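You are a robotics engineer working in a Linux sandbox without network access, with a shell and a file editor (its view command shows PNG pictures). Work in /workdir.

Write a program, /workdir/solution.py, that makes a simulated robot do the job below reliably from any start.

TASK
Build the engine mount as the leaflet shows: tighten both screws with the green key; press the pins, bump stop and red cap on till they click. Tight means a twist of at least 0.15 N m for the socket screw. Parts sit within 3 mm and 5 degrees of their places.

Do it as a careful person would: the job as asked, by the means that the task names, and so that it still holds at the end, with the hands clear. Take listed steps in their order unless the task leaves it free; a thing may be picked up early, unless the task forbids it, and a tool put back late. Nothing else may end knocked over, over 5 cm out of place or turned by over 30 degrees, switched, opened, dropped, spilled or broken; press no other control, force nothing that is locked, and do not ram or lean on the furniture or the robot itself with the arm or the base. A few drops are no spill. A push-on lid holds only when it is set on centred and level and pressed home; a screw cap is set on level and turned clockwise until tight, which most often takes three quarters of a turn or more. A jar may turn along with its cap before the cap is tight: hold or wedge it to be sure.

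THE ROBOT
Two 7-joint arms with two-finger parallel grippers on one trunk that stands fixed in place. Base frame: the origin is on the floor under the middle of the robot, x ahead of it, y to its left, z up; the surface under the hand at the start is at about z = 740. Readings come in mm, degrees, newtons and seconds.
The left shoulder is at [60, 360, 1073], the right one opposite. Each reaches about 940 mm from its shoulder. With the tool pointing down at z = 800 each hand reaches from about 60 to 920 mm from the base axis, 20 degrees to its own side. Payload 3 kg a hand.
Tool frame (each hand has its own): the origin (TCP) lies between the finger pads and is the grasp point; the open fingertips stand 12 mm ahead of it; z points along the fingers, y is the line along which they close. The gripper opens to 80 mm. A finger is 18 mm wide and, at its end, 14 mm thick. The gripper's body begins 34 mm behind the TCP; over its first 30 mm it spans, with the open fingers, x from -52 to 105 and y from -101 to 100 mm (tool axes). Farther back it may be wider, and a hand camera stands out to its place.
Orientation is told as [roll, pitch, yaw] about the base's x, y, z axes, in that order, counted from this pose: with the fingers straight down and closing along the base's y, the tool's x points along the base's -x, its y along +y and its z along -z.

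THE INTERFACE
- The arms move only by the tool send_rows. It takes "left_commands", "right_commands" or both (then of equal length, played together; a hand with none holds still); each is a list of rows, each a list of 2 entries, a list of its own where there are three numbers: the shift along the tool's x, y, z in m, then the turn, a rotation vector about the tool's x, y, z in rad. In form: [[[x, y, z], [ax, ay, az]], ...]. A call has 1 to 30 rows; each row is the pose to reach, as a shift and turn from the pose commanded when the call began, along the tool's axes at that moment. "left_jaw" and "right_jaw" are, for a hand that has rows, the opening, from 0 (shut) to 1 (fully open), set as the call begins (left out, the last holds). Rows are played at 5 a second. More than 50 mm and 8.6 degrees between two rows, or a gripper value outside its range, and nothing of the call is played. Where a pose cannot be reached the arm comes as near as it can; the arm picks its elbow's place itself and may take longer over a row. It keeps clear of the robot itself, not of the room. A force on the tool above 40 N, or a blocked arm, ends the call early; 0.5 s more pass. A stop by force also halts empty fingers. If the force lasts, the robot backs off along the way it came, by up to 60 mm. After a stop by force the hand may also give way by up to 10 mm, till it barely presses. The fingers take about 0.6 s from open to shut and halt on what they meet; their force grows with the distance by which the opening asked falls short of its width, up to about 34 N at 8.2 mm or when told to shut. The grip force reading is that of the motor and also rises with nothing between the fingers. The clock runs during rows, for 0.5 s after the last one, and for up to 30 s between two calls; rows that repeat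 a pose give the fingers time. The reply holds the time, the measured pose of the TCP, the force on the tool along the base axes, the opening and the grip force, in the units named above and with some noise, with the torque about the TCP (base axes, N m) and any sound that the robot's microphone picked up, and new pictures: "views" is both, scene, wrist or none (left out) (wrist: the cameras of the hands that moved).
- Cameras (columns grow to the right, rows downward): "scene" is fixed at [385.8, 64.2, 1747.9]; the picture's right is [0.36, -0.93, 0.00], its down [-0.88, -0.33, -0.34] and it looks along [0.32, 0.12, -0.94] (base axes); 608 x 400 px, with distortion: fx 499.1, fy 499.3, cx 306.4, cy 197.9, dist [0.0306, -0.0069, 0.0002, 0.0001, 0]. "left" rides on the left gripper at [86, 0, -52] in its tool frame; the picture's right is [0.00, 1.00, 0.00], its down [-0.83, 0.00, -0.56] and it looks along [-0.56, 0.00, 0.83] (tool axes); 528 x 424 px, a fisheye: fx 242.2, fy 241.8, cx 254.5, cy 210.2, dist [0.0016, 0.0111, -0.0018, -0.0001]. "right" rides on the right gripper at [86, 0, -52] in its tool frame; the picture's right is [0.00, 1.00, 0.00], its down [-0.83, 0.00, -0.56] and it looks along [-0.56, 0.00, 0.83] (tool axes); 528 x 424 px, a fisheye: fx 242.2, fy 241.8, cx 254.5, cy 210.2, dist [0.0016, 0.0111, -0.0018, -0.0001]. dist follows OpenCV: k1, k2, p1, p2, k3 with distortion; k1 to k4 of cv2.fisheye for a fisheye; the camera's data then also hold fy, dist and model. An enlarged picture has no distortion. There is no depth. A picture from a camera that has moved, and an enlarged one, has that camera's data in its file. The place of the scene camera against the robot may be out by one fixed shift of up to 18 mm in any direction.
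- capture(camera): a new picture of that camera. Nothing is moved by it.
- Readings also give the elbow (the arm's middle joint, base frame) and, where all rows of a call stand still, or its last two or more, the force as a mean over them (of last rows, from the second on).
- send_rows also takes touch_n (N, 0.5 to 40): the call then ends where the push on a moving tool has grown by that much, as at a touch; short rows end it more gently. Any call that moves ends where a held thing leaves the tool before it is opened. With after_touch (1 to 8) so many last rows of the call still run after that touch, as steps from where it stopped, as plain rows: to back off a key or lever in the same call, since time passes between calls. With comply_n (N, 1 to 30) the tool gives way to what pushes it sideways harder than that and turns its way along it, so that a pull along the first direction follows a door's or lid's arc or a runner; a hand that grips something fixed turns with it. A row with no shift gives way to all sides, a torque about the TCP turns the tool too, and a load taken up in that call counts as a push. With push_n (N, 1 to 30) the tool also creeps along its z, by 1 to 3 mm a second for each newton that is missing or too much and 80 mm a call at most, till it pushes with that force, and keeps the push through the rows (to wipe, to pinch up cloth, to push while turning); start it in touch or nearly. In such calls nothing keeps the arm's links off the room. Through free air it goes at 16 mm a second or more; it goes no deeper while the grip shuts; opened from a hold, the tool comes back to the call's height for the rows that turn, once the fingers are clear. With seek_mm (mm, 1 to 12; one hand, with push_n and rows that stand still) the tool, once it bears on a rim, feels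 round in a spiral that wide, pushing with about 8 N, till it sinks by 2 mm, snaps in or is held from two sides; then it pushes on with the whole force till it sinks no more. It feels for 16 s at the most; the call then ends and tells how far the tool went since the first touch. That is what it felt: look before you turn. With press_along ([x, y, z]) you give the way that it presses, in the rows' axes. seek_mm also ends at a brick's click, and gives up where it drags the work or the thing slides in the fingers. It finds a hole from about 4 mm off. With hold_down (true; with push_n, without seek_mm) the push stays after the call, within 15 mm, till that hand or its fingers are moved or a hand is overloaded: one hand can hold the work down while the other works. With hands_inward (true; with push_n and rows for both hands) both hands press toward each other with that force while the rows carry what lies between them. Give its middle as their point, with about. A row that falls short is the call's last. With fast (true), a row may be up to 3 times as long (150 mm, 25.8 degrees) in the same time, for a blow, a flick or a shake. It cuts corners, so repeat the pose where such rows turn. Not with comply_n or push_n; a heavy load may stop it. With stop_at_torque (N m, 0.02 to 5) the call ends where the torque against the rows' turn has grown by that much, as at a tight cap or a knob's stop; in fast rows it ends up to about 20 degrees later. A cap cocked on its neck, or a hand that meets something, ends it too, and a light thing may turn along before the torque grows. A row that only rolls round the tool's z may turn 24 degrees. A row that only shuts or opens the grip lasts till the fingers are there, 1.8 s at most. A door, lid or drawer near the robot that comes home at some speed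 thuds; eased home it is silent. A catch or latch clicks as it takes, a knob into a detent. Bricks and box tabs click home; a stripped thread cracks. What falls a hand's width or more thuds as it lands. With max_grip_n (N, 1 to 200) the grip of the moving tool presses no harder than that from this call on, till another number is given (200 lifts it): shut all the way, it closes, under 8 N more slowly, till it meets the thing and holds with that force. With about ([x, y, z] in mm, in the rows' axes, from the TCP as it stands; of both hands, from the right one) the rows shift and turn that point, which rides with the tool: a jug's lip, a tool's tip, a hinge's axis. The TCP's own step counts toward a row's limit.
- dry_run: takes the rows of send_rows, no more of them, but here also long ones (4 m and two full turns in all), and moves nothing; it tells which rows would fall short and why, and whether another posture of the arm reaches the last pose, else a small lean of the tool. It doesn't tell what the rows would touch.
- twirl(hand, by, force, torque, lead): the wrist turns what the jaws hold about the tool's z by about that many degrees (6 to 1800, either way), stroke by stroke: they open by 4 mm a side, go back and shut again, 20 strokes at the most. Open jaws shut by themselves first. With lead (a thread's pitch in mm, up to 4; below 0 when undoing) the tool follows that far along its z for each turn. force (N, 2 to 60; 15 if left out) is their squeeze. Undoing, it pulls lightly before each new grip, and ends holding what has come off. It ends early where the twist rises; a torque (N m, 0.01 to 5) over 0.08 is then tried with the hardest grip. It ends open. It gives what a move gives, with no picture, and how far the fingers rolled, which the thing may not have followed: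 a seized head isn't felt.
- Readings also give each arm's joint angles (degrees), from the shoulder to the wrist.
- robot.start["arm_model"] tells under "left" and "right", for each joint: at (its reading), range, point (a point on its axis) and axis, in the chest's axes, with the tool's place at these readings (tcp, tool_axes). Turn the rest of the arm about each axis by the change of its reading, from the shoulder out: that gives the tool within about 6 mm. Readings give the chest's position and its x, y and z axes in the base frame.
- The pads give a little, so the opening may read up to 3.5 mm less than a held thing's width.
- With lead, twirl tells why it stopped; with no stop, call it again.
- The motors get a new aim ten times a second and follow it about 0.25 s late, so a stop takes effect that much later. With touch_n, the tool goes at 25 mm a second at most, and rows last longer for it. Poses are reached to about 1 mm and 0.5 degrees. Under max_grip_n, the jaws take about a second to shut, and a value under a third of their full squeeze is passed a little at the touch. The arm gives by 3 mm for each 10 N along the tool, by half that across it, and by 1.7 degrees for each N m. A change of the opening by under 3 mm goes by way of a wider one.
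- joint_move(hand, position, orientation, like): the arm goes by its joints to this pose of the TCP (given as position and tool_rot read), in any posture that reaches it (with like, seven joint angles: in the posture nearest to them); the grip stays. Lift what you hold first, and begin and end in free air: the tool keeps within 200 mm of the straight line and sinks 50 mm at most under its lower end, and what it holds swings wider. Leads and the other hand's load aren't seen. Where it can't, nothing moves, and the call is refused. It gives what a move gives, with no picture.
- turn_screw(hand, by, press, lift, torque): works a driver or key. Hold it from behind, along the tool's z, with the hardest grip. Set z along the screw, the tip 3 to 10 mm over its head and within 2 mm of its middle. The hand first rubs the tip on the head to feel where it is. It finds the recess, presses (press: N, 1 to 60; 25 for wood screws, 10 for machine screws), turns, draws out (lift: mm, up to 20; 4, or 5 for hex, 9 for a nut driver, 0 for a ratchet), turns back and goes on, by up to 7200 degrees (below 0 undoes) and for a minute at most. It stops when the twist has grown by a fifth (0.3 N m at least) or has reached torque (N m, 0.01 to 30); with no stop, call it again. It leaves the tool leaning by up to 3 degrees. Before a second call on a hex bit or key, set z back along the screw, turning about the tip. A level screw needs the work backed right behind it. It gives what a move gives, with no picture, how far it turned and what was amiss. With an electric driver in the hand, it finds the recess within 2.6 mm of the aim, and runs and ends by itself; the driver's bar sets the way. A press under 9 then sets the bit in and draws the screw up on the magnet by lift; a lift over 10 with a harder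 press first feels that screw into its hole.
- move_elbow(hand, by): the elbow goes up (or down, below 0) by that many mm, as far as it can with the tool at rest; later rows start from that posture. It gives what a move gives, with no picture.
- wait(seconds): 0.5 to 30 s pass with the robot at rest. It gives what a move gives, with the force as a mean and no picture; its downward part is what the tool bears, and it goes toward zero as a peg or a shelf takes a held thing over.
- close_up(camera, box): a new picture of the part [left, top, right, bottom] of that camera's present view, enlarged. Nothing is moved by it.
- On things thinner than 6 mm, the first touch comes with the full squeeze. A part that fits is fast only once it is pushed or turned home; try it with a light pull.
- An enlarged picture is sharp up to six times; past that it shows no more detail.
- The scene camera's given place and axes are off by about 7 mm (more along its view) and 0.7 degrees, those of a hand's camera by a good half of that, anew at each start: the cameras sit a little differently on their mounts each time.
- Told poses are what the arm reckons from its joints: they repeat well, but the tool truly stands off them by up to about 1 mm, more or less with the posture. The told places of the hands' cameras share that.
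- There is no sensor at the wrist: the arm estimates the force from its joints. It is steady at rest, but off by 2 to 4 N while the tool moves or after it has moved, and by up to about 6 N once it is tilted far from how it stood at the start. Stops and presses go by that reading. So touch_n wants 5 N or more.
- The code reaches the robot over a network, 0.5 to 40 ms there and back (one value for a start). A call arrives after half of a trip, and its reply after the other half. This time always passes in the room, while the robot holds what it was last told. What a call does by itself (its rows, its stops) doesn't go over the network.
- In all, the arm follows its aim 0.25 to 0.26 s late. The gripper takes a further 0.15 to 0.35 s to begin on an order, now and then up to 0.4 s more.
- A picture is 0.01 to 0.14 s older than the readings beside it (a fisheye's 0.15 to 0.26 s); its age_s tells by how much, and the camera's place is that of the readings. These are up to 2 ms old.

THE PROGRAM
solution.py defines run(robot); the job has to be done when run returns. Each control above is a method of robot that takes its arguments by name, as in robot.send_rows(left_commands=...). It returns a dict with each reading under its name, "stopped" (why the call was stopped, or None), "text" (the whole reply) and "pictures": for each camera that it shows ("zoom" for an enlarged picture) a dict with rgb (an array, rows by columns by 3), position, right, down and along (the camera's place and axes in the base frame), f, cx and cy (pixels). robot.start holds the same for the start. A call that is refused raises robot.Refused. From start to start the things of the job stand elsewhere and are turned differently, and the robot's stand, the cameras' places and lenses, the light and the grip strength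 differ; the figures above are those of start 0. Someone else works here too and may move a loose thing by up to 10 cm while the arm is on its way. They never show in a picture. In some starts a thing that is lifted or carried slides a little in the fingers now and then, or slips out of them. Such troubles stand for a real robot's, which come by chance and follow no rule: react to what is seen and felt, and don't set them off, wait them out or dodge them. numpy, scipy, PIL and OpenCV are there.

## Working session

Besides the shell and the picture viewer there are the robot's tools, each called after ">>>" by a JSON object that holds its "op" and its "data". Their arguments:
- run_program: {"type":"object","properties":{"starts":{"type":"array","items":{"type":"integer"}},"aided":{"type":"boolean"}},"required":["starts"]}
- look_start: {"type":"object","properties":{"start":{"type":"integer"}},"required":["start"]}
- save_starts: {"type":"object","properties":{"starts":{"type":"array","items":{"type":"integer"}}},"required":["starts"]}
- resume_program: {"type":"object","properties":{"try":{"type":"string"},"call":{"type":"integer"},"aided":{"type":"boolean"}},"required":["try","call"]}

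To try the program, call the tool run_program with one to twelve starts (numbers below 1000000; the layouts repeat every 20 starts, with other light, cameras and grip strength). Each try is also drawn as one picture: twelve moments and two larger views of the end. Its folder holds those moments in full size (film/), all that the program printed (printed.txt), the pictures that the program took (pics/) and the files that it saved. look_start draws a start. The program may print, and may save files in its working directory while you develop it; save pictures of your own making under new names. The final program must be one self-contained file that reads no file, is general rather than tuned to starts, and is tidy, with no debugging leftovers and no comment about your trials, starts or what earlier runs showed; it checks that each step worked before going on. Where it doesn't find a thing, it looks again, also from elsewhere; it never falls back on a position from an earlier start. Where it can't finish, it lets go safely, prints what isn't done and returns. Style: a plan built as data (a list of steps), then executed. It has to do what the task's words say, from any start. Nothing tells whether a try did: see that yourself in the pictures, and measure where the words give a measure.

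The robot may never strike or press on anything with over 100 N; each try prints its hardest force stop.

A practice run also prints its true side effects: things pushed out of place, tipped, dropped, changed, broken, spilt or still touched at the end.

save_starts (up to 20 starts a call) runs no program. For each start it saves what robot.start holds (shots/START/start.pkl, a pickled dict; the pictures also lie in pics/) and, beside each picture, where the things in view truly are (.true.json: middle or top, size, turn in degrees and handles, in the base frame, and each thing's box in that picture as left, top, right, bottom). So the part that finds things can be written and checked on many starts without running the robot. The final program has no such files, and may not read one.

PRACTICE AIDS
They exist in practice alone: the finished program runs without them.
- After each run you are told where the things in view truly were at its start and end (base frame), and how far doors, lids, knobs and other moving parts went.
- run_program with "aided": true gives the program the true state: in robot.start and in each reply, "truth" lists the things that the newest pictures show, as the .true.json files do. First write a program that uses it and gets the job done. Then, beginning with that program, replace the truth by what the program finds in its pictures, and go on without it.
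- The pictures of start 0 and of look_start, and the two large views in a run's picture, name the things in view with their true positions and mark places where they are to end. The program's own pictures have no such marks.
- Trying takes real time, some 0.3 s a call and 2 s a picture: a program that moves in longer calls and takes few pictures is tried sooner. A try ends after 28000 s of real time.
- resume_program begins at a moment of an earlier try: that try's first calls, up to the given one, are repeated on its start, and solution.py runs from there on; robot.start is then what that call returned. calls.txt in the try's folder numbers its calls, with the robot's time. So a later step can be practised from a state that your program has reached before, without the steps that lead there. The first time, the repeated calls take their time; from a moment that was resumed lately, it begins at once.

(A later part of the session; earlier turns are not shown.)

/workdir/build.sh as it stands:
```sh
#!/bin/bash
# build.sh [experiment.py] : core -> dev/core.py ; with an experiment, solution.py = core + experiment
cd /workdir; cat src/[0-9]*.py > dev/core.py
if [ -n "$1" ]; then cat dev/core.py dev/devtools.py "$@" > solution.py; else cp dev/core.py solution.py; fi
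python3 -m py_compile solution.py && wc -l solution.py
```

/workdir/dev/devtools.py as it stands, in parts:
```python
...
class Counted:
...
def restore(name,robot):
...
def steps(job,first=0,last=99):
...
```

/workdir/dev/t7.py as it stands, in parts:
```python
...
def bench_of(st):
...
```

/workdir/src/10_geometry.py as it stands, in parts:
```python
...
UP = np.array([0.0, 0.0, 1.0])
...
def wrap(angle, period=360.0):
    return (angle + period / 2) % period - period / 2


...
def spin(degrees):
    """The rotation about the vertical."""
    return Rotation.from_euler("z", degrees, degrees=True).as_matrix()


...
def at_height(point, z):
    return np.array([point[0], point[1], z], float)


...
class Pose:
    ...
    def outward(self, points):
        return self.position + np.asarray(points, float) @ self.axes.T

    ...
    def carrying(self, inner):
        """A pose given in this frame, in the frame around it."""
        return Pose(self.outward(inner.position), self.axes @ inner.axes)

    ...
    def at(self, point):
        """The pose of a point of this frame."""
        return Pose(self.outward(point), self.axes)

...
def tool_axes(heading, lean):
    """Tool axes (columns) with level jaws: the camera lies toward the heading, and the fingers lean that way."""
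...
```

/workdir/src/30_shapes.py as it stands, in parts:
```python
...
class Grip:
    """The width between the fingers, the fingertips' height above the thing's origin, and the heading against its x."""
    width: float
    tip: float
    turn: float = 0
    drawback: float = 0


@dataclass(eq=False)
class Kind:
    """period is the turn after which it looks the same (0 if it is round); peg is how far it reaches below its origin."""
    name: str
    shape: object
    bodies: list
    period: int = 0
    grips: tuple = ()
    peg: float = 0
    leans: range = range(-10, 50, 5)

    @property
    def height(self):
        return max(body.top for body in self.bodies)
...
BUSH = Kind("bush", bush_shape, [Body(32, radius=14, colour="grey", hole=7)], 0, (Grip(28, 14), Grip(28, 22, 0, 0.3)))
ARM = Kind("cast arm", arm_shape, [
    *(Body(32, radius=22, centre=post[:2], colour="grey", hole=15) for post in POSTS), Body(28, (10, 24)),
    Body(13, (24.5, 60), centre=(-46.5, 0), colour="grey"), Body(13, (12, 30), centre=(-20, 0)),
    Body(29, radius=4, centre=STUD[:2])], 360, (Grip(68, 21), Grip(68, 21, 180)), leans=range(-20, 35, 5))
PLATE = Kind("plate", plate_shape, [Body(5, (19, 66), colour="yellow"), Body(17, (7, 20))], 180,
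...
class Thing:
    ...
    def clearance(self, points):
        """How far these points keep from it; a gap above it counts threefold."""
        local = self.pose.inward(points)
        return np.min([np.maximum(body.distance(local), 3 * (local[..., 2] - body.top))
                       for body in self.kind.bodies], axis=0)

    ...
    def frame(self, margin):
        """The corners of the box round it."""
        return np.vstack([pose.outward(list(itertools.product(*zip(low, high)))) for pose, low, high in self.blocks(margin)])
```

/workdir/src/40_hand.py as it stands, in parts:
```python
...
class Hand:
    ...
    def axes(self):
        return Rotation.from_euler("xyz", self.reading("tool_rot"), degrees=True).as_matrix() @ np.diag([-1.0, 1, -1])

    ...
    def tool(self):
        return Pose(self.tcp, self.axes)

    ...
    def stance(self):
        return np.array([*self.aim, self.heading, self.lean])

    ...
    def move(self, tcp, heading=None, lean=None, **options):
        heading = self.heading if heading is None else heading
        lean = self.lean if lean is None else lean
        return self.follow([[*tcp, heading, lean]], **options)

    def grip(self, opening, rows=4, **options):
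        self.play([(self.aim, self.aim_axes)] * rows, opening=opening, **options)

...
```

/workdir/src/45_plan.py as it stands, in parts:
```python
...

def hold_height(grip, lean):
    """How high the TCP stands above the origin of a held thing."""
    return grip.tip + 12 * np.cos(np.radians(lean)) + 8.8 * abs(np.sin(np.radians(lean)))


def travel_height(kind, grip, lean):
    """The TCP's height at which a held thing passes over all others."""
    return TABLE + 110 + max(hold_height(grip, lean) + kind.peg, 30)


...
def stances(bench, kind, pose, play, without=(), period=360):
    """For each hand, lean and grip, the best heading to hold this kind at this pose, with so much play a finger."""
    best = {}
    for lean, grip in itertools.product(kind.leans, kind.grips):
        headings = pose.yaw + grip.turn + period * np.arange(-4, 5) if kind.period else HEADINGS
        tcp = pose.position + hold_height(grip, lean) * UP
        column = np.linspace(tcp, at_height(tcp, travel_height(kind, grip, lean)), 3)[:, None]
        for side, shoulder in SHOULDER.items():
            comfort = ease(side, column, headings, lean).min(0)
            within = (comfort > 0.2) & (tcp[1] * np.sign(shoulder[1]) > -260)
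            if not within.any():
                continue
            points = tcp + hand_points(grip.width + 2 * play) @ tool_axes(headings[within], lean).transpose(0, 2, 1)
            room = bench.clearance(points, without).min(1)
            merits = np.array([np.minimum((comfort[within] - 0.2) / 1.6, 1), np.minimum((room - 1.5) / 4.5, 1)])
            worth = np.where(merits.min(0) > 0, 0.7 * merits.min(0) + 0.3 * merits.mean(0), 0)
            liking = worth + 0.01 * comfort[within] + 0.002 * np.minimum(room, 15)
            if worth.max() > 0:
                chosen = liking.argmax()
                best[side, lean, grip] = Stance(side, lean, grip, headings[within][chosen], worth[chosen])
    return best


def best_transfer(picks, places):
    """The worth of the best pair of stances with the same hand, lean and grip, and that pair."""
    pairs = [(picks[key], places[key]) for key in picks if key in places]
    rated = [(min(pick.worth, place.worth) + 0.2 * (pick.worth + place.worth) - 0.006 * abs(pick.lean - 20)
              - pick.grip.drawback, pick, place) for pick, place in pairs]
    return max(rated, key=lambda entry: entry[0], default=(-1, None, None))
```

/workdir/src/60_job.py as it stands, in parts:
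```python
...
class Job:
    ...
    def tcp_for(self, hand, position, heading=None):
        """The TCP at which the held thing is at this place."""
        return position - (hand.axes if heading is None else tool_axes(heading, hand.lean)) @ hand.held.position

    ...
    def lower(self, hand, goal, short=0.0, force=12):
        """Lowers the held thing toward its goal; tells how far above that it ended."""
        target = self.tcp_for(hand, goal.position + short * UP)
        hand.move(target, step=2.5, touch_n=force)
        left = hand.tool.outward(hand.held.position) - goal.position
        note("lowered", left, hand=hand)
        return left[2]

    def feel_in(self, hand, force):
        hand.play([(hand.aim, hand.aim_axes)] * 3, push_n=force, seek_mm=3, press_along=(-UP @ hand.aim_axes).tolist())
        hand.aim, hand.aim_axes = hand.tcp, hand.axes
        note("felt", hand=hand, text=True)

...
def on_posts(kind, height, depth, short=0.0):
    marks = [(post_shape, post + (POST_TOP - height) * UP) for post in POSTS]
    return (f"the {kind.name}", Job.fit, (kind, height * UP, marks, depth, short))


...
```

```bash
cd /workdir && cat src/60_job.py dev/devtools.py
```

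```text
# ---------------------------------------------------------------- the job

class Job:
    def __init__(self, robot):
        self.hands = {side: Hand(robot, side) for side in SHOULDER}
        self.bench, self.fitted = Bench([]), []
        self.fixture = self.tray = self.stand = self.key = None

    # ------------------------------------------------------------ moving about

    def park(self, hand):
        home = np.array([430, np.sign(SHOULDER[hand.side][1]) * 460, 1040, 180, 0])
        if np.linalg.norm(hand.aim - home[:3]) > 1:
            self.sweep(hand, home, TABLE + 160)

    def sweep(self, hand, goal, height, **options):
        """Goes up to a height if the hand is lower, and over to (x, y, z, heading, lean)."""
        if hand.aim[2] < height - 1 and hand.move(at_height(hand.aim, height), step=25):
            raise Trouble("the hand caught on something on its way up")
        if hand.follow(route(hand.side, hand.stance, goal, hand.load is not None), **options):
            raise Trouble("the hand met something on its way")
        hand.recentre()

    def travel(self, hand, tcp, heading, lean, height=TABLE + 140, **options):
        """Brings a hand over a place, with the other one out of its way, and down to it."""
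        for other in self.hands.values():
            if other is not hand:
                self.park(other)
        self.sweep(hand, [*tcp[:2], max(tcp[2], height), heading, lean], height, **options)
        if tcp[2] < height and hand.move(tcp, step=20, touch_n=15):
            raise Trouble("the hand met something on its way down")

    def hiding(self, point, without=()):
        """The boxes of the things near a point, which may hide it."""
        return [block for thing in self.bench.things for block in thing.blocks()
                if thing not in without and np.linalg.norm((thing.pose.position - point)[:2]) < thing.kind.radius + 110]

    # ------------------------------------------------------------ looking round

    def overview(self):
        """Pictures of the whole table by each hand."""
        pictures = {}
        for side, hand in self.hands.items():
            pictures[side] = []
            for y in np.sign(SHOULDER[side][1]) * np.array([470, 280, 90]):
                self.travel(hand, np.array([700, y, 1010]), 180, 0, opening=80, rest=2)
                pictures[side].append(hand.look([[x, y + dy, TABLE] for x in (560, 950) for dy in (-190, 190)]))
            if hand.table_tint is None:
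                hand.table_tint = np.median([tint(picture.rgb) for picture in pictures[side]], axis=(0, 1, 2))
        return pictures

    def corrected(self, pictures):
        return [Picture(picture.data, self.hands[side].mount, picture.blocks, self.hands[side].table_tint)
                for side in pictures for picture in pictures[side]]

    def calibrate(self, hand, fixture):
        """Finds how the camera sits on the hand, and where the fingers truly meet."""
        offset = fixture.position - SHOULDER[hand.side]
        inward, way = bearing(offset) + 180, np.sign(SHOULDER[hand.side][1])
        pictures = []
        for turn, lean, back, aside in ((0, -15, 70, 0), (-70, 0, 90, 70), (0, 10, 150, 0), (0, 0, 70, -110),
                                        (80, 0, 70, -60), (150, 12, 70, 0)):
            reach = min(np.hypot(*offset[:2]) - back, 790 - back)
            tcp = at_height(SHOULDER[hand.side] + spin(inward + 180) @ [reach, way * aside, 0], 935)
            self.travel(hand, tcp, inward - way * turn, lean, rest=2)
            pictures.append(hand.look(Thing(FIXTURE, fixture).frame(6)))
        hand.mount = fit_camera(pictures, fixture)
        hand.grip(0)
        picture = hand.look(hand.tool.outward(list(itertools.product((-14, 14), repeat=3))))
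        picture.blocks = []
        pose = search(finger_shape, picture, [hand.tool], grid([0, 4, 0], 0.2, hand.axes), 0.3)
        pose, share = refine(finger_shape, [picture], pose, [0, 2, 0, 0, 0, 0], 0.5)
        hand.finger_offset = hand.tool.inward(pose.position) * (share > 0.35)
        note("fingers", hand.finger_offset, share, show=(picture, finger_shape, pose))
        hand.grip(80)

    def find(self, kind, pictures, count, base=0.0):
        """The likeliest things of a kind that stand free of the known ones."""
        rated = []
        for pose, likeness in candidates(kind, pictures, 0.5, base):
            if all(thing.clearance(pose.position[None])[0] > 0 for thing in self.bench.things):
                pose, share = fit_standing(kind, pictures, pose)
                rated.append((likeness * share, Thing(kind, pose)))
        rated.sort(key=lambda entry: -entry[0])
        note("found", kind.name, *(f"{rating:.2f}{thing.pose.position[:2]}" for rating, thing in rated[:count + 1]))
        things = [thing for rating, thing in rated[:count] if rating > 0.2]
        self.bench.things += things
        return things

    def set_out(self):
        """Calibrates both hands on the fixture, and finds the workplace and all parts."""
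        overview = self.overview()
        rough = candidates(FIXTURE, self.corrected(overview), 0.4)
        if not rough:
            raise Trouble("the fixture is not in sight")
        for hand in reversed(self.hands.values()):
            self.calibrate(hand, rough[0][0])
        pictures = self.corrected(overview)
        self.bench.things = []
        found = [self.find(kind, pictures, 1, base) for kind, base in ((FIXTURE, 0), (TRAY, 0), (KEY, 4))]
        if not all(found):
            raise Trouble("the fixture, the tray or the key is not in sight")
        self.fixture, self.tray, self.key = (things[0] for things in found)
        label = [sum(picture.shows("yellow", self.fixture.pose.outward([[[x, 0, 20]]])).sum() for picture in pictures)
                 for x in (-22, 22)]
        self.fixture.pose = self.fixture.pose.spun(180 * (label[1] > label[0]))
        self.stand = Thing(STAND, fit_standing(STAND, pictures, self.key.pose.at(-4 * UP))[0])
        self.survey(pictures)

    def survey(self, pictures=None):
        """Finds the parts that are not fitted yet, and what else is on the table."""
        pictures = pictures or self.corrected(self.overview())
        self.bench.things = [self.fixture, self.tray, self.stand, self.key, *self.fitted]
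        for kind, count in ((ARM, 1), (PLATE, 1), (RING, 4), (BUSH, 2), (CAP, 1)):
            count -= sum(thing.kind is kind for thing in self.fitted)
            if count:
                self.find(kind, pictures, count)
        self.survey_tray()
        self.bench.clutter, self.bench.bare = clutter_map(pictures, self.bench.things)
        note("clutter", bench=self.bench)

    def survey_tray(self):
        hand = self.hands["left" if self.tray.pose.position[1] > 0 else "right"]
        pictures = []
        for ahead in (75, 5):
            self.travel(hand, at_height(self.tray.pose.position + [ahead, 0, 0], 885), 180, 0, rest=2)
            pictures.append(hand.look(self.tray.frame(0)[:8]))
        holes = [self.tray.pose.at(hole) for hole in TRAY_HOLES]
        for kind, count in ((STOP, 1), (SCREW, 2), (PIN, 2)):
            count -= sum(thing.kind is kind for thing in self.fitted)
            fits = sorted(((*fit_standing(kind, pictures, hole), hole) for hole in holes), key=lambda entry: -entry[1])
            note("tray", kind.name, *(f"{share:.2f}{pose.position[:2]}" for pose, share, hole in fits))
            for pose, share, hole in fits[:count]:
                if share > 0.25:
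                    self.bench.things.append(Thing(kind, pose))
                    holes = [other for other in holes if other is not hole]

    # ------------------------------------------------------------ taking things

    def holding_point(self, hand, pose, stance, heading):
        """The TCP at which the fingers hold a thing that has this pose."""
        return (pose.position + hold_height(stance.grip, stance.lean) * UP
                - tool_axes(heading, stance.lean) @ hand.finger_offset)

    def pick(self, thing, stance):
        hand, kind, grip = self.hands[stance.side], thing.kind, stance.grip
        height = travel_height(kind, grip, stance.lean)
        above = self.holding_point(hand, thing.pose, stance, stance.heading) + 40 * UP
        self.travel(hand, above, stance.heading, stance.lean, height, opening=grip.width + 8)
        picture = hand.look(thing.frame(7), self.hiding(thing.pose.position + 10 * UP, [thing, self.tray, self.stand]))
        pose, share = fit_standing(kind, [picture], thing.pose, 5)
        free = refine(kind.shape, [picture], pose, [3, 3, 3, 0, 0, 0], 0.5)[0]
        note("pick", kind.name, stance.side, stance.heading, stance.lean, pose.position, pose.position - thing.pose.position,
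             share, "free z", free.position[2] - pose.position[2], show=(picture, kind.shape, pose))
        if share < 0.3:
            raise Trouble(f"the {kind.name} is no longer where it was")
        heading = stance.heading + wrap(pose.yaw - thing.pose.yaw)
        thing.pose = pose if kind.period else Pose(pose.position, spin(heading))
        tcp = self.holding_point(hand, pose, stance, heading)
        hand.move(at_height(tcp, above[2] - 10), heading)
        if hand.move(tcp, step=5, touch_n=10) and hand.tcp[2] > tcp[2] + 2.5:
            raise Trouble(f"the fingers met something beside the {kind.name}")
        hand.load, hand.held = thing, hand.tool.relative(thing.pose)
        hand.grip(0, 5)
        note("gripped", hand=hand)
        if abs(hand.width - grip.width + 1) > 4:
            hand.load = None
            hand.grip(grip.width + 8)
            raise Trouble(f"the fingers missed the {kind.name}")
        hand.held.position[1] = hand.finger_offset[1]
        if kind.peg:
            hand.move(hand.aim + (kind.peg + 4) * UP, step=5)

    def check_load(self, hand, grip):
        """Makes sure that the thing is still in the fingers, and measures how it lies there."""
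        kind = hand.load.kind
        if abs(hand.width - grip.width + 1) > 4:
            hand.load = None
            raise Trouble(f"the {kind.name} slipped out of the fingers")
        prior = hand.tool.carrying(hand.held)
        picture = hand.look(Thing(kind, prior).frame(7))
        middle, across = hand.tcp, hand.axes[:, 1]
        swings = [turned(angle * across) for angle in range(-12, 13, 4)]
        poses = [Pose(middle + swing @ (prior.position - middle), swing @ prior.axes) for swing in swings]
        pose = search(kind.shape, picture, poses, grid([4, 1.4, 4], 0.7, hand.axes), 0.9)
        doubt = np.concatenate([[2, 2, 2], 1 + 4 * np.abs(hand.held.axes[1])]) * [1, 1, 1, 1, 1, kind.period > 0]
        pose, share = refine(kind.shape, [picture], pose, doubt, 0.8, prior)
        note("in hand", pose.position - prior.position, Rotation.from_matrix(prior.axes.T @ pose.axes).as_rotvec(degrees=True),
             share, show=(picture, kind.shape, pose))
        hand.held = hand.tool.relative(pose)

    def let_go(self, hand, grip, play=2.5):
        hand.load.pose = Pose(hand.tool.outward(hand.held.position), spin(hand.tool.carrying(hand.held).yaw))
        hand.grip(grip.width + 2 * play)
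        hand.load = None

    # ------------------------------------------------------------ fitting things

    def sight(self, stance, goal, marks, above):
        """Where the goal is by the marks, given as (shape, place in the goal's frame), seen with the empty hand."""
        hand = self.hands[stance.side]
        tcp = self.holding_point(hand, goal, stance, stance.heading) + above * UP
        aside = (tool_axes(stance.heading, stance.lean) @ hand.camera_place) * [1, 1, 0]
        tries = [at_height(tcp - share * aside, max(TABLE + 140, tcp[2] + 20)) for share in (1, 0.7, 0.4, 0)]
        overhead = next(point for point in tries
                        if point is tries[-1] or ease(hand.side, point, stance.heading, stance.lean) > 0.3)
        corners = np.array(list(itertools.product((-12, 12), repeat=3)))
        views = []
        for point in (overhead, tcp):
            self.travel(hand, point, stance.heading, stance.lean, opening=80 if len(marks) > 1 else stance.grip.width + 20)
            views.append([hand.look(goal.outward(place) + corners) for shape, place in marks])
        shifts = []
        for (shape, place), pictures in zip(marks, zip(*views)):
            mark = goal.at(place)
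            pose = search(shape, pictures[0], [mark], grid([4, 4, 0], 0.4), 0.5)
            pose, share = refine(shape, pictures, pose, [3, 3, 1, 0, 0, 0], 1.2)
            note("sight", pose.position, pose.position - mark.position, share, show=(pictures[1], shape, pose))
            if share < 0.3:
                raise Trouble("the place for the part doesn't show")
            shifts.append(pose.position - mark.position)
        places = np.array([goal.outward(place) for shape, place in marks])
        turn = wrap(bearing(np.diff(places + shifts, axis=0)) - bearing(np.diff(places, axis=0))).sum()
        return Pose(goal.position + np.mean(shifts, axis=0), spin(goal.yaw + turn))

    def tcp_for(self, hand, position, heading=None):
        """The TCP at which the held thing is at this place."""
        return position - (hand.axes if heading is None else tool_axes(heading, hand.lean)) @ hand.held.position

    def bring(self, hand, stance, goal, above):
        """Carries the held thing to a little above its goal, and lines it up there."""
        kind, grip = hand.load.kind, stance.grip
        tcp = self.tcp_for(hand, goal.position + (above + 15) * UP, stance.heading)
        self.travel(hand, tcp, stance.heading, hand.lean, travel_height(kind, grip, hand.lean))
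        self.check_load(hand, grip)
        heading = hand.heading + (wrap(goal.yaw - hand.tool.carrying(hand.held).yaw, kind.period) if kind.period else 0)
        hand.move(tcp, heading)
        hand.move(self.tcp_for(hand, goal.position + above * UP), step=8, touch_n=12)

    def lower(self, hand, goal, short=0.0, force=12):
        """Lowers the held thing toward its goal; tells how far above that it ended."""
        target = self.tcp_for(hand, goal.position + short * UP)
        hand.move(target, step=2.5, touch_n=force)
        left = hand.tool.outward(hand.held.position) - goal.position
        note("lowered", left, hand=hand)
        return left[2]

    def feel_in(self, hand, force):
        hand.play([(hand.aim, hand.aim_axes)] * 3, push_n=force, seek_mm=3, press_along=(-UP @ hand.aim_axes).tolist())
        hand.aim, hand.aim_axes = hand.tcp, hand.axes
        note("felt", hand=hand, text=True)

    def choose(self, kind, goal, short):
        places = stances(self.bench, kind, goal.at(short * UP), 2.5, period=kind.period)
        loose = [thing for thing in self.bench.things if thing.kind is kind and thing not in self.fitted]
        options = [(*best_transfer(stances(self.bench, kind, thing.pose, 4, [thing]), places), thing) for thing in loose]
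        worth, pick, place, thing = max(options, key=lambda option: option[0])
        note("choose", kind.name, worth, pick, place)
        return thing, pick, place

    def fit(self, kind, seat, marks, depth, short=0.0, press=0.0):
        """Fits a part: it is lined up by the marks, goes in by depth, and is let go so far short of its seat."""
        goal = self.fixture.pose.at(seat)
        thing, pick, place = self.choose(kind, goal, short)
        hand = self.hands[pick.side]
        goal = self.sight(place, goal, marks, depth + 10)
        self.pick(thing, pick)
        self.bring(hand, place, goal, depth + 3)
        if self.lower(hand, goal, short - 1) > short + 2:
            self.feel_in(hand, 15)
            self.lower(hand, goal, short - 1)
        if press:
            self.lower(hand, goal, -6, press)
        self.let_go(hand, pick.grip)
        thing.pose = goal
        self.fitted.append(thing)
        hand.move(hand.aim + 45 * UP, step=15)
        picture = hand.look(thing.frame(8))
        pose, share = fit_standing(kind, [picture], goal, 4)
        note("placed", pose.position - goal.position, share, show=(picture, kind.shape, pose))


def on_post(kind, post, height, short=0.0):
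    rise = POST_TOP - height
    return (f"a {kind.name} on a post", Job.fit, (kind, post + height * UP, [(post_shape, rise * UP)], rise, short))


def on_posts(kind, height, depth, short=0.0):
    marks = [(post_shape, post + (POST_TOP - height) * UP) for post in POSTS]
    return (f"the {kind.name}", Job.fit, (kind, height * UP, marks, depth, short))


def in_deck(kind, hole):
    return (f"a {kind.name} in the deck", Job.fit, (kind, hole + 30 * UP, [(round_shape(5.1), 0 * UP)], kind.peg, 0, 30))


PLAN = [
    ("finding the parts", Job.set_out, ()),
    *(on_post(RING, post, 20, short=6) for post in POSTS),
    *(on_post(BUSH, post, 30) for post in POSTS),
    on_posts(ARM, 30, 42, short=23.5),
    *(on_post(RING, post, 62) for post in POSTS),
    on_posts(PLATE, POST_TOP, 0),
    *(("a screw in a post", Job.fit, (SCREW, post + 77 * UP, [(round_shape(5.0), 0 * UP)], 12)) for post in POSTS),
    *(in_deck(PIN, hole) for hole in PIN_HOLES),
    in_deck(STOP, STOP_HOLE),
    ("the cap on the stud", Job.fit, (CAP, STUD + 30 * UP, [(stud_shape, 16 * UP)], 16, 0, 30)),
]


import pickle, time
np.set_printoptions(precision=2, suppress=True, linewidth=200)
def rep(h, tag=''):
    L=h.reply
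    extra={k:v for k,v in L.items() if k not in('text','pictures','time_s','truth','chest position','chest axes') and not k.startswith(('left_','right_')) and v and 'allow' not in k}
    print(f"{tag} {h.side[0]} t={L['time_s']} p={h.tcp} e={np.round(h.tcp-h.aim,1)} r={np.round(Rotation.from_matrix(h.axes@h.aim_axes.T).as_rotvec(degrees=True),1)} F={h.force} M={h.reading('moment')} w={h.width} g={h.reading('finger_force')} q={np.round(h.reading('joint angles')).astype(int)}",extra or '')
def go(h,p,c,t,**kw):
    return h.follow(route(h.side,[*h.aim,h.heading,h.lean],[*p,c,t],False),**kw)
def things(r):
    t=r['truth']
    return t['things'] if isinstance(t,dict) else t
def cube(p,r): return np.array(p)+np.array(list(itertools.product([-1,1],repeat=3)))*r
def snap(pic,name,shape=None,pose=None,gain=1.3):
    im=np.clip(pic.rgb[:,:,::-1]*gain,0,255).astype(np.uint8).copy()
    if shape is not None:
        e=visible_edges(shape,pic,pose)
        for u,v in pic.project(pose.outward(e[:,:3])): cv2.circle(im,(int(u*16),int(v*16)),12,(0,0,255),-1,cv2.LINE_AA,4)
    cv2.imwrite(name+'.png',im)
import os, sys, io, traceback
LOG=[]; SHOWN=[0]; NCALL=[0]
def fmt(a):
    if isinstance(a,(float,np.floating)): return f'{a:.2f}'
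    if isinstance(a,Stance): return f'<{a.side[0]} c{a.heading:.0f} t{a.lean} w{a.grip.width} tip{a.grip.tip} {a.worth:.2f}>'
    return str(a)
def note(*a,show=None,hand=None,text=False,bench=None):
    s=' '.join(fmt(x) for x in a)
    if show is not None:
        SHOWN[0]+=1; n=f'v{SHOWN[0]:03d}_{a[0].replace(" ","_")}'; snap(show[0],n,*show[1:]); s+=f' #{SHOWN[0]}'
    if hand is not None:
        L=hand.reply; extra={k:v for k,v in L.items() if k not in('text','pictures','time_s','truth','chest position','chest axes','stopped') and not k.startswith(('left_','right_')) and v and 'allow' not in k}
        s+=f" | p={hand.tcp} F={hand.force} M={hand.reading('moment')} w={hand.width} q={np.round(hand.reading('joint angles')).astype(int)} "+' '.join(f'{k[:30]}: {str(v)[:(400 if text else 40)]}' for k,v in extra.items())
    if bench is not None:
        im=np.dstack([np.clip(bench.clutter*2,0,255),bench.bare*90,np.max([t.clearance(CELLS)<=0 for t in bench.things],axis=0)*255]).astype(np.uint8)
        SHOWN[0]+=1; cv2.imwrite(f'v{SHOWN[0]:03d}_map.png',im[::-1,::-1])
    open('log.txt','a').write(f'[{NCALL[0]}] '+s+'\n')
class Counted:
    def __init__(s,r): s.r=r; s.start=r.start; s.Refused=r.Refused
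    def __getattr__(s,n):
        f=getattr(s.r,n)
        def g(**k):
            NCALL[0]+=1; r=f(**k)
            for key in r:
                if ('sound' in key or 'hear' in key) and r[key]: note('SOUND',key,r[key])
            return r
        return g
KINDS={k.name:k for k in (FIXTURE,TRAY,STAND,KEY,RING,BUSH,ARM,PLATE,SCREW,PIN,STOP,CAP)}
def save(job,name):
    def plain(o,memo):
        if isinstance(o,Kind): return ('@kind',o.name)
        if isinstance(o,Counted): return ('@robot',)
        if type(o).__name__ in ('Job','Hand','Thing','Pose','Bench','Grip','Stance'):
            if id(o) not in memo:
                memo[id(o)]=m=['@obj',type(o).__name__,None]; m[2]={k:plain(v,memo) for k,v in o.__dict__.items()}
            return memo[id(o)]
        if isinstance(o,dict): return {k:plain(v,memo) for k,v in o.items() if k!='pictures'}
        if isinstance(o,list): return [plain(v,memo) for v in o]
        return o
    pickle.dump((plain(job,{}),NCALL[0]),open(name,'wb'))
def restore(name,robot):
    memo={}
    def real(o):
        if isinstance(o,tuple) and len(o) and isinstance(o[0],str) and o[0]=='@kind': return KINDS[o[1]]
        if isinstance(o,tuple) and len(o) and isinstance(o[0],str) and o[0]=='@robot': return robot
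        if isinstance(o,list) and len(o) and isinstance(o[0],str) and o[0]=='@obj':
            if id(o) not in memo:
                memo[id(o)]=x=object.__new__(globals()[o[1]]); x.__dict__.update({k:real(v) for k,v in o[2].items()})
            return memo[id(o)]
        if isinstance(o,dict): return {k:real(v) for k,v in o.items()}
        if isinstance(o,list): return [real(v) for v in o]
        return o
    j,NCALL[0]=pickle.load(open(name,'rb')); return real(j)
def steps(job,first=0,last=99):
    for i,(name,action,args) in list(enumerate(PLAN))[first:last]:
        if i: save(job,f'state{i}.pkl')
        note('== STEP',i,name)
        for attempt in range(2):
            try: action(job,*args); break
            except Trouble as e:
                note('TROUBLE',e)
                if any(h.load for h in job.hands.values()) or attempt: return
                job.survey()
    save(job,f'state{i+1}.pkl'); note('== END')
```

```bash
cd /workdir && ls start0/pics runs runs/012_start2 | head -120; cat dev/e6.py dev/e7.py dev/t7.py dev/t8.py dev/view.py
```

```text
runs:
002_start1
003_start4
004_start0
005_start1
006_start1
007_start0
007_start1
007_start14
008_start1
009_start0
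009_start1
009_start2
009_start3
009_start4
009_start5
009_start6
009_start7
009_start8
009_start9
010_start1
011_start1
012_start2
013_start2

runs/012_start2:
calls.txt
film
film.png
log.txt
pics
printed.txt
solution.py
state1.pkl
state2.pkl
state3.pkl
state4.pkl
state5.pkl
v001_fingers.png
v002_fingers.png
v003_map.png
v004_sight.png
v005_pick.png
v006_in_hand.png
v007_placed.png
v008_sight.png
v009_pick.png
v010_in_hand.png
v011_placed.png
v012_sight.png
v013_pick.png
v014_in_hand.png
v015_placed.png
v016_sight.png
v017_pick.png
v018_in_hand.png
v019_placed.png
v020_sight.png
v021_sight.png
v022_pick.png
v023_map.png
v024_sight.png
v025_sight.png
v026_pick.png

start0/pics:
000_left.json
000_left.png
000_right.json
000_right.png
000_scene.json
000_scene.png
def run(robot):
    steps(Job(Counted(robot)))
def run(robot):
    job=restore('/workdir/runs/012_start2/state5.pkl',Counted(robot))
    try: Job.fit(job,*PLAN[5][2])
    except Trouble as e: note(e)
    h=job.hands['right']; note('stop',hand=h,text=True)
    arm=[t for t in job.bench.things if t.kind is ARM][0]
    note('rel',arm.pose.inward(h.tcp),arm.pose.axes.T@h.axes)
    snap(h.look(cube(arm.pose.outward([0,45,32]),26)),'a1'); snap(h.look(cube(arm.pose.outward([0,-45,32]),26)),'a2')
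    o=job.hands['left']; go(o,[590,130,900],270,-10); 
    snap(o.look(cube(arm.pose.outward([0,0,32]),60)),'a3')
from view import *
import re,time
def layout(st):
    T={}
    for f in glob.glob(f'/workdir/shots/{st}/pics/*.true.json')+glob.glob(f'/workdir/shots/{st}/*.true.json'):
        j=json.load(open(f)); j=j['things'] if isinstance(j,dict) else j
        for t in j: T[t['name'],tuple(t.get('centre',t.get('middle')))]=t
    return list(T.values())
def bench_of(st):
    T=layout(st); get=lambda n:[t for t in T if n in t['name']]
    if get('bump'): f=np.array(get('bump')[0]['centre'])+[56,181,0]
    else: f=np.array(get('foot')[0]['centre'])
    f[2]=740; F=Pose(f)
    th=[Thing(FIXTURE,F),Thing(TRAY,F.at([-80,-225,0])),Thing(STAND,F.at([40,-220,0])),Thing(KEY,F.at([40,-220,4]))]
    th+=[Thing(k,F.at([x,y,16])) for k,x,y in ((SCREW,-104,-181),(SCREW,-104,-225),(PIN,-104,-269),(PIN,-56,-225),(STOP,-56,-181))]
    for n,k in (('ring',RING),('bush',BUSH),('arm',ARM),('plate',PLATE),('cap',CAP)):
        for t in get(n):
            p=Pose(at_height(t['centre'],740),spin(t['yaw']+90))
            th.append(Thing(k,p.at([24.5,0,0]) if k is ARM else p))
    cl=np.zeros(CELLS.shape[:2]); cl[(CELLS[...,1]>f[1]+400)&(CELLS[...,0]>640)]=50
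    cl=np.maximum(cl,1.7*(CELLS[...,0]-945))
    return Bench(th,cl),F
if __name__=='__main__':
  for st in map(int,sys.argv[1:]):
    b,F=bench_of(st); done=set(); out=[]
    P=[(RING,POSTS[0]+20*UP),(RING,POSTS[1]+20*UP),(BUSH,POSTS[0]+30*UP),(BUSH,POSTS[1]+30*UP),(ARM,30*UP),(RING,POSTS[0]+62*UP),(RING,POSTS[1]+62*UP),(PLATE,72*UP),(SCREW,POSTS[0]+77*UP),(SCREW,POSTS[1]+77*UP),(PIN,PIN_HOLES[0]+30*UP),(PIN,PIN_HOLES[1]+30*UP),(STOP,STOP_HOLE+30*UP),(CAP,STUD+30*UP)]
    t0=time.time()
    for k,g in P:
        goal=F.at(g); up={ARM:22,RING:4 if g[2]<30 else 0}.get(k,0)
        pl=stances(b,k,goal.at(up*UP),1.5,period=k.period)
        C=[t for t in b.things if t.kind is k and t not in done]
        if not C: out.append(k.name[:4]+':missing'); continue
        R=[(best_transfer(pk,pl),t,pk) for t in C for pk in [stances(b,k,t.pose,4,[t])]]
        (w,a,c),t,pk=max(R,key=lambda r:r[0][0]+.001*bool(r[2]))
        out.append(f"{k.name[-4:]}:{a.side[0]}{a.lean}/{w:.1f}" if a else f"{k.name[-4:]}:{'STAGE' if pk and pl else 'NOPICK' if pl else 'NOPLACE'}{t.pose.position[:2].astype(int)}")
        t.pose=goal; done.add(t)
    print(st,*out,round(time.time()-t0))
from view import *
ts=np.arange(-30,50,5)
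print('      ',' '.join(f'{t:4d}' for t in ts))
for side,f in (('right',(818,-110)),('right',(818,-60)),('right',(818,-10)),('left',(818,40)),('right',(868,-60))):
    sg=1 if side=='right' else -1
    for name,dy,c in (('web',0,90),('web',0,270),('eye',-45,415),('eye',-45,55),('eye',-45,70),('eye',-45,90),('eye',-45,235),('eye',-45,305)):
        cc=c if sg>0 else 360-c
        e=np.min([ease(side,[f[0],f[1]+sg*dy,z],cc+0*ts,ts) for z in (800,885)],axis=0)
        if e.max()>0.2: print(side[0],f,name,f'{c:3d}',' '.join(f'{v:4.1f}' if v>0 else '   .' for v in e))
import sys; sys.path.insert(0,'/workdir/dev')
from core import *
import pickle, json, glob
np.set_printoptions(precision=2,suppress=True,linewidth=200)
def load(f,mount=np.zeros(6)):
    d=json.load(open(f[:-4]+'.json')); d['rgb']=cv2.imread(f)[:,:,::-1]; return Picture(d,mount)
def top(pic,c,half,z,step,grid=10,gain=1):
    c=np.array(c,float)[:2]; half=np.array(half)*np.ones(2)
    x,y=np.meshgrid(np.arange(c[0]-half[0],c[0]+half[0],step),np.arange(c[1]-half[1],c[1]+half[1],step),indexing='ij'); px=pic.project(np.stack([x,y,0*x+z],-1)); im,ok=pic.sample(px),pic.covers(px); im=np.clip(im*ok[...,None]*gain,0,255).astype(np.uint8)[:,:,::-1].copy()
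    if grid:
        for a in np.arange(-(half[0]//grid)*grid,half[0],grid):
            for b in np.arange(-(half[1]//grid)*grid,half[1],grid):
                cv2.circle(im,(int(round((b+half[1])/step)),int(round((a+half[0])/step))),1 if (a or b) else 3,(0,0,255),-1)
    return im
def sheet(ims,cols,out='/workdir/tmp/a.png',sc=1):
    ims=[cv2.resize(i,None,fx=sc,fy=sc,interpolation=cv2.INTER_AREA if sc<1 else cv2.INTER_CUBIC) if sc!=1 else i for i in ims]
    h=max(i.shape[0] for i in ims); w=max(i.shape[1] for i in ims); rows=(len(ims)+cols-1)//cols
    M=np.zeros((rows*h,cols*w,3),np.uint8)
    for k,i in enumerate(ims): M[k//cols*h:k//cols*h+i.shape[0],k%cols*w:k%cols*w+i.shape[1]]=i
    cv2.imwrite(out,M)
def bgr(pic,gain=1): return np.clip(pic.rgb[:,:,::-1]*gain,0,255).astype(np.uint8).copy()
def draw(pic,shape,pose,im=None,col=(0,0,255),sc=1,gain=1):
    if im is None: im=cv2.resize(bgr(pic,gain),None,fx=sc,fy=sc,interpolation=cv2.INTER_CUBIC)
    e=visible_edges(shape,pic,pose)
    for u,v in pic.project(pose.outward(e[:,:3])): cv2.circle(im,(int(round(((u+.5)*sc-.5)*16)),int(round(((v+.5)*sc-.5)*16))),12,col,-1,cv2.LINE_AA,4)
    return im
def pfit(make,x0,pics,reach=1.0,show=None):
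    """fit free parameters of an edge model make(x,eye) in world coordinates"""
    x=np.array(x0,float); I=Pose(np.zeros(3))
    for sh in (1,1,.6,.4,.3,.3):
        M=[]
        for p in pics:
            e=make(x,p.position); n=len(e); ok=p.sees(e[:,:3])
            w=max(sh*reach/pixel_size(p,e[0,:3]),1.5)
            f,nr,cl=nearest_edges(p,I,e,w); M.append((p,f,nr,cl*ok/w,x.copy()))
        def res(y):
            return np.concatenate([dot(f-p.project(make(y,p.position)[:,:3]),nr)*cl*2 for p,f,nr,cl,_ in M]+[(y-x0)*.02])
        r=least_squares(res,x,loss='cauchy',f_scale=.5); x=r.x
    return x
def circ(c,r,sign=0,n=60):
    a=np.arange(n)*2*np.pi/n; z=0*a
    return np.column_stack([c[0]+r*np.cos(a),c[1]+r*np.sin(a),c[2]+z,-np.sin(a),np.cos(a),z,z+sign])
def seg(a,b,sign=0,n=30):
    a,b=np.array(a,float),np.array(b,float); s=np.linspace(.05,.95,n)[:,None]
    return np.column_stack([a+(b-a)*s,np.tile([*unit(b-a),sign],(n,1))])
```

View /workdir/start0/pics/000_scene.png

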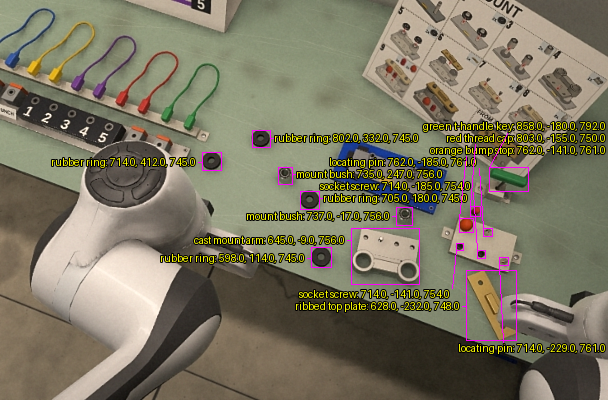

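```bash
cd /workdir && python3 - <<'E'
import re
p='src/30_shapes.py'; s=open(p).read()
s=s.replace('''    """The width between the fingers, the fingertips' height above the thing's origin, and the heading against its x."""
    width: float
    tip: float
    turn: float = 0
    drawback: float = 0
''','''    """The width between the fingers, the fingertips' height above the thing's origin, and the heading against its x."""
    width: float
    tip: float
    turn: float = 0
    drawback: float = 0
    place: tuple = (0, 0)

    def point(self, lean):
        """Where the TCP is in the thing's frame."""
        return np.array([*self.place, self.tip + 12 * np.cos(np.radians(lean)) + 8.8 * abs(np.sin(np.radians(lean)))])


def arm_grips():
    """By the web, or round one of the eyes."""
    grips = [Grip(20, 15.5, turn) for turn in (90, 270)]
    for way, (turn, drawback, back), half_turn in itertools.product((1, -1), ((55, 0.3, 3), (70, 0.4, 0), (90, 0.5, 0)), (0, 180)):
        place = np.array([0, -45, 0]) - back * spin(turn)[:, 0]
        grips.append(Grip(44, 15.5, (way * turn + half_turn) % 360, drawback, (place[0], way * place[1])))
    return tuple(grips)
''')
s=s.replace("360, (Grip(68, 21), Grip(68, 21, 180)), leans=range(-20, 35, 5))","360, arm_grips(), leans=range(-35, 50, 5))")
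open(p,'w').write(s)
p='src/45_plan.py'; s=open(p).read()
s=s.replace('''def hold_height(grip, lean):
    """How high the TCP stands above the origin of a held thing."""
    return grip.tip + 12 * np.cos(np.radians(lean)) + 8.8 * abs(np.sin(np.radians(lean)))


''','')
s=s.replace("max(hold_height(grip, lean) + kind.peg, 30)","max(grip.point(lean)[2] + kind.peg, 30)")
s=s.replace("tcp = pose.position + hold_height(grip, lean) * UP","tcp = pose.outward(grip.point(lean))")
s=s.replace('''            room = bench.clearance(points, without).min(1)
''','''            room = np.where(Thing(kind, pose).clearance(points).min(1) > 1.5, bench.clearance(points, without).min(1), 0)
''')
open(p,'w').write(s)
p='src/60_job.py'; s=open(p).read()
s=s.replace('''        return (pose.position + hold_height(stance.grip, stance.lean) * UP
                - tool_axes(heading, stance.lean) @ hand.finger_offset)''','''        return pose.outward(stance.grip.point(stance.lean)) - tool_axes(heading, stance.lean) @ hand.finger_offset''')
s=s.replace("        hand.held.position[1] = hand.finger_offset[1]\n","        hand.held.position[1] += hand.finger_offset[1] - hand.held.outward(grip.point(stance.lean))[1]\n")
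s=s.replace("on_posts(ARM, 30, 42, short=23.5)","on_posts(ARM, 30, 42)")
open(p,'w').write(s)
E
./build.sh dev/e6.py
cat > dev/t9.py <<'E'
from t7 import *
for st in map(int,sys.argv[1:]):
    b,F=bench_of(st)
    arm=[t for t in b.things if t.kind is ARM][0]
    b.things=[t for t in b.things if t.kind not in (BUSH,)]
    pl=stances(b,ARM,F.at(30*UP),2.5,period=360); pk=stances(b,ARM,arm.pose,4,[arm])
    w,a,c=best_transfer(pk,pl)
    f=lambda a:f'{a.side[0]} c{a.heading:.0f} t{a.lean} {a.worth:.2f}'
    best=sorted(pl.values(),key=lambda s:-(s.worth-s.grip.drawback))[:3]
    print(st,F.position[:2].astype(int),arm.pose.position[:2].astype(int),round(arm.pose.yaw),(f'{w:.2f} w{a.grip.width} turn{a.grip.turn} {f(a)} -> {f(c)}' if a else 'STAGE'),'| best places',[f'w{s.grip.width} '+f(s) for s in best])
E
cd dev && time python3 t9.py $(seq 0 19)
```

```text
1277 solution.py
0 [818  40] [620 -12] -172 0.77 w44 turn125 l c-47 t-10 0.88 -> l c125 t-10 1.00 | best places ['w44 r c235 t-35 1.00', 'w44 l c125 t-35 1.00', 'w44 r c235 t-30 1.00']
1 [ 818 -160] [ 683 -130] 0 1.40 w20 turn90 r c90 t20 1.00 -> r c90 t20 1.00 | best places ['w20 r c270 t-35 1.00', 'w20 r c270 t-30 1.00', 'w20 r c270 t-25 1.00']
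2 [ 818 -160] [ 622 -115] -93 1.28 w20 turn270 r c177 t0 1.00 -> r c270 t0 1.00 | best places ['w20 r c270 t-35 1.00', 'w20 r c270 t-30 1.00', 'w20 r c270 t-25 1.00']
3 [818 -60] [659 -84] -119 0.98 w44 turn55 r c296 t40 1.00 -> r c55 t40 1.00 | best places ['w20 r c270 t-35 0.72', 'w44 r c235 t-35 1.00', 'w44 l c125 t-35 1.00']
4 [ 818 -160] [595 -97] -173 1.40 w20 turn90 r c277 t20 1.00 -> r c90 t20 1.00 | best places ['w20 r c270 t-35 1.00', 'w20 r c270 t-30 1.00', 'w20 r c270 t-25 1.00']
5 [ 818 -110] [645 -71] 147 1.40 w20 turn90 r c237 t20 1.00 -> r c90 t20 1.00 | best places ['w20 r c270 t-35 1.00', 'w20 r c270 t-30 1.00', 'w20 r c270 t-25 1.00']
6 [818 -10] [613 140] 169 0.95 w44 turn305 l c114 t45 1.00 -> l c305 t45 1.00 | best places ['w44 r c235 t-35 1.00', 'w44 l c125 t-35 1.00', 'w44 r c235 t-30 1.00']
7 [ 818 -110] [694 -67] -6 1.40 w20 turn90 r c84 t20 1.00 -> r c90 t20 1.00 | best places ['w20 r c270 t-35 1.00', 'w20 r c270 t-30 1.00', 'w20 r c270 t-25 1.00']
8 [ 818 -110] [ 652 -124] -12 1.40 w20 turn90 r c78 t20 1.00 -> r c90 t20 1.00 | best places ['w20 r c270 t-35 1.00', 'w20 r c270 t-30 1.00', 'w20 r c270 t-25 1.00']
9 [818 -60] [646 -53] 5 0.95 w44 turn235 r c240 t-5 1.00 -> r c235 t-5 1.00 | best places ['w20 r c270 t-35 0.72', 'w44 r c235 t-35 1.00', 'w44 l c125 t-35 1.00']
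10 [ 818 -110] [598 -40] 115 1.40 w20 turn90 r c205 t20 1.00 -> r c90 t20 1.00 | best places ['w20 r c270 t-35 1.00', 'w20 r c270 t-30 1.00', 'w20 r c270 t-25 1.00']
11 [818 -10] [635  23] 158 0.88 w44 turn290 l c88 t40 1.00 -> l c290 t40 1.00 | best places ['w44 r c235 t-35 1.00', 'w44 l c125 t-35 1.00', 'w44 r c235 t-30 1.00']
12 [818 -10] [670  -8] 92 0.95 w44 turn305 l c37 t45 1.00 -> l c305 t45 1.00 | best places ['w44 r c235 t-35 1.00', 'w44 l c125 t-35 1.00', 'w44 r c235 t-30 1.00']
13 [ 818 -110] [ 653 -105] -49 0.98 w44 turn235 r c186 t0 1.00 -> r c235 t0 1.00 | best places ['w20 r c270 t-35 1.00', 'w20 r c270 t-30 1.00', 'w20 r c270 t-25 1.00']
14 [868 -60] [ 698 -120] -108 0.95 w44 turn55 r c307 t45 1.00 -> r c55 t45 1.00 | best places ['w44 r c235 t-35 1.00', 'w44 r c235 t-30 1.00', 'w44 r c55 t45 1.00']
15 [818 -10] [688 -34] -37 0.75 w44 turn110 l c73 t-20 1.00 -> l c110 t-20 0.99 | best places ['w44 r c235 t-35 1.00', 'w44 l c125 t-35 1.00', 'w44 r c235 t-30 1.00']
16 [ 818 -110] [634 -91] 80 1.40 w20 turn90 r c170 t20 1.00 -> r c90 t20 1.00 | best places ['w20 r c270 t-35 1.00', 'w20 r c270 t-30 1.00', 'w20 r c270 t-25 1.00']
17 [ 818 -110] [683 -80] 0 1.40 w20 turn90 r c90 t20 1.00 -> r c90 t20 1.00 | best places ['w20 r c270 t-35 1.00', 'w20 r c270 t-30 1.00', 'w20 r c270 t-25 1.00']
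18 [818 -10] [683  57] 3 0.89 w44 turn235 r c238 t-15 1.00 -> r c235 t-15 1.00 | best places ['w44 r c235 t-35 1.00', 'w44 l c125 t-35 1.00', 'w44 r c235 t-30 1.00']
19 [818  40] [674  94] 87 0.98 w44 turn305 l c32 t40 1.00 -> l c305 t40 1.00 | best places ['w44 r c235 t-35 1.00', 'w44 l c125 t-35 1.00', 'w44 r c235 t-30 1.00']
real	0m35.836s
user	0m35.475s
sys	0m0.100s
```

```bash
cd /workdir && python3 - <<'E'
p='src/60_job.py'; s=open(p).read()
s=s.replace('''        heading = hand.heading + (wrap(goal.yaw - hand.tool.carrying(hand.held).yaw, kind.period) if kind.period else 0)
        hand.move(tcp, heading)
''','''        heading = hand.heading + (wrap(goal.yaw - hand.tool.carrying(hand.held).yaw, kind.period) if kind.period else 0)
        upright = np.degrees(np.arctan2(hand.held.axes[0, 2], -hand.held.axes[2, 2]))
        hand.move(tcp, heading, upright if abs(upright - hand.lean) > (0.7 if kind.period else 3) else hand.lean)
''')
s=s.replace('''        target = self.tcp_for(hand, goal.position + short * UP)
        hand.move(target, step=2.5, touch_n=force)
''','''        target = self.tcp_for(hand, goal.position + short * UP)
        hand.move(at_height(hand.tcp, target[2]) if straight else target, step=2.5, touch_n=force)
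''').replace("def lower(self, hand, goal, short=0.0, force=12):","def lower(self, hand, goal, short=0.0, force=12, straight=False):")
s=s.replace('''        if self.lower(hand, goal, short - 1) > short + 2:
            self.feel_in(hand, 15)
            self.lower(hand, goal, short - 1)
        if press:
            self.lower(hand, goal, -6, press)
''','''        left = self.lower(hand, goal, short - 1)
        if left > max(depth - 2.5, 2):
            self.feel_in(hand, 9)
            left = self.lower(hand, goal, short - 1, straight=True)
        if left > short + 2 and not press:
            self.lower(hand, goal, short - 1, 18, straight=True)
        if press:
            self.lower(hand, goal, -10, press, straight=True)
''')
open(p,'w').write(s)
p='dev/devtools.py'; s=open(p).read()
s=s.replace("f'<{a.side[0]} c{a.heading:.0f} t{a.lean} w{a.grip.width} tip{a.grip.tip} {a.worth:.2f}>'","f'<{a.side[0]} c{a.heading:.0f} t{a.lean} w{a.grip.width} tip{a.grip.tip} turn{a.grip.turn} {a.worth:.2f}>'")
open(p,'w').write(s)
E
cat > dev/e7.py <<'E'
def run(robot):
    job=restore('/workdir/runs/012_start2/state5.pkl',Counted(robot))
    steps(job,5)
E
./build.sh dev/e7.py
```

```text
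1282 solution.py
```

>>> {"op": "resume_program", "data": {"try": "012_start2", "call": 148}}

```text
start 2: the program ran to its end; ended at 725 s after 257 calls; force stops 0; side effects: none; picture: runs/014_start2/film.png
truly, at the start (base frame, mm): rubber ring middle [733.0, -119.0, 745.0], turned -80.0 degrees; rubber ring middle [729.0, 18.0, 745.0], turned 64.0 degrees; rubber ring middle [635.0, 195.0, 745.0], turned 79.0 degrees; rubber ring middle [662.0, 120.0, 745.0], turned -23.0 degrees; mount bush middle [767.0, 94.0, 756.0], turned -23.0 degrees; mount bush middle [821.0, 84.0, 756.0], turned -60.0 degrees; cast mount arm middle [624.0, -91.0, 756.0], turned 177.0 degrees; ribbed top plate middle [684.0, -268.0, 748.0], turned -176.0 degrees; socket screw middle [714.0, -341.0, 754.0], turned -90.0 degrees; socket screw middle [714.0, -385.0, 754.0], turned -90.0 degrees; locating pin middle [714.0, -429.0, 761.0], turned -90.0 degrees; locating pin middle [762.0, -385.0, 761.0], turned -90.0 degrees; orange bump stop middle [762.0, -341.0, 761.0], turned -90.0 degrees; red thread cap middle [809.0, -550.0, 750.0], turned -139.0 degrees; green plug middle [770.0, 283.0, 763.0], turned 90.0 degrees; green plug middle [770.0, 337.0, 763.0], turned 90.0 degrees
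truly, at the end (base frame, mm): rubber ring middle [819.0, -204.0, 807.0], turned -134.0 degrees; rubber ring middle [819.0, -204.0, 765.0], turned -115.0 degrees; rubber ring middle [819.0, -114.0, 765.0], turned 38.0 degrees; rubber ring middle [819.0, -114.0, 807.0], turned -180.0 degrees; mount bush middle [819.0, -114.0, 786.0], turned -90.0 degrees; mount bush middle [819.0, -204.0, 786.0], turned 0.0 degrees; cast mount arm middle [795.0, -159.0, 786.0], turned -90.0 degrees; ribbed top plate middle [820.0, -158.0, 821.0], turned -91.0 degrees; socket screw middle [821.0, -118.0, 821.0], turned 132.0 degrees; socket screw middle [819.0, -204.0, 822.0], turned -56.0 degrees; locating pin middle [767.0, -207.0, 787.0], turned -30.0 degrees; locating pin middle [767.0, -111.0, 787.0], turned 20.0 degrees; orange bump stop middle [767.0, -143.0, 791.0], turned -58.0 degrees; red thread cap middle [766.0, -177.0, 793.0], turned -108.0 degrees; mount foot middle [819.0, -159.0, 782.0], turned -90.0 degrees; green t-handle key middle [858.0, -380.0, 792.0], turned -90.0 degrees
```

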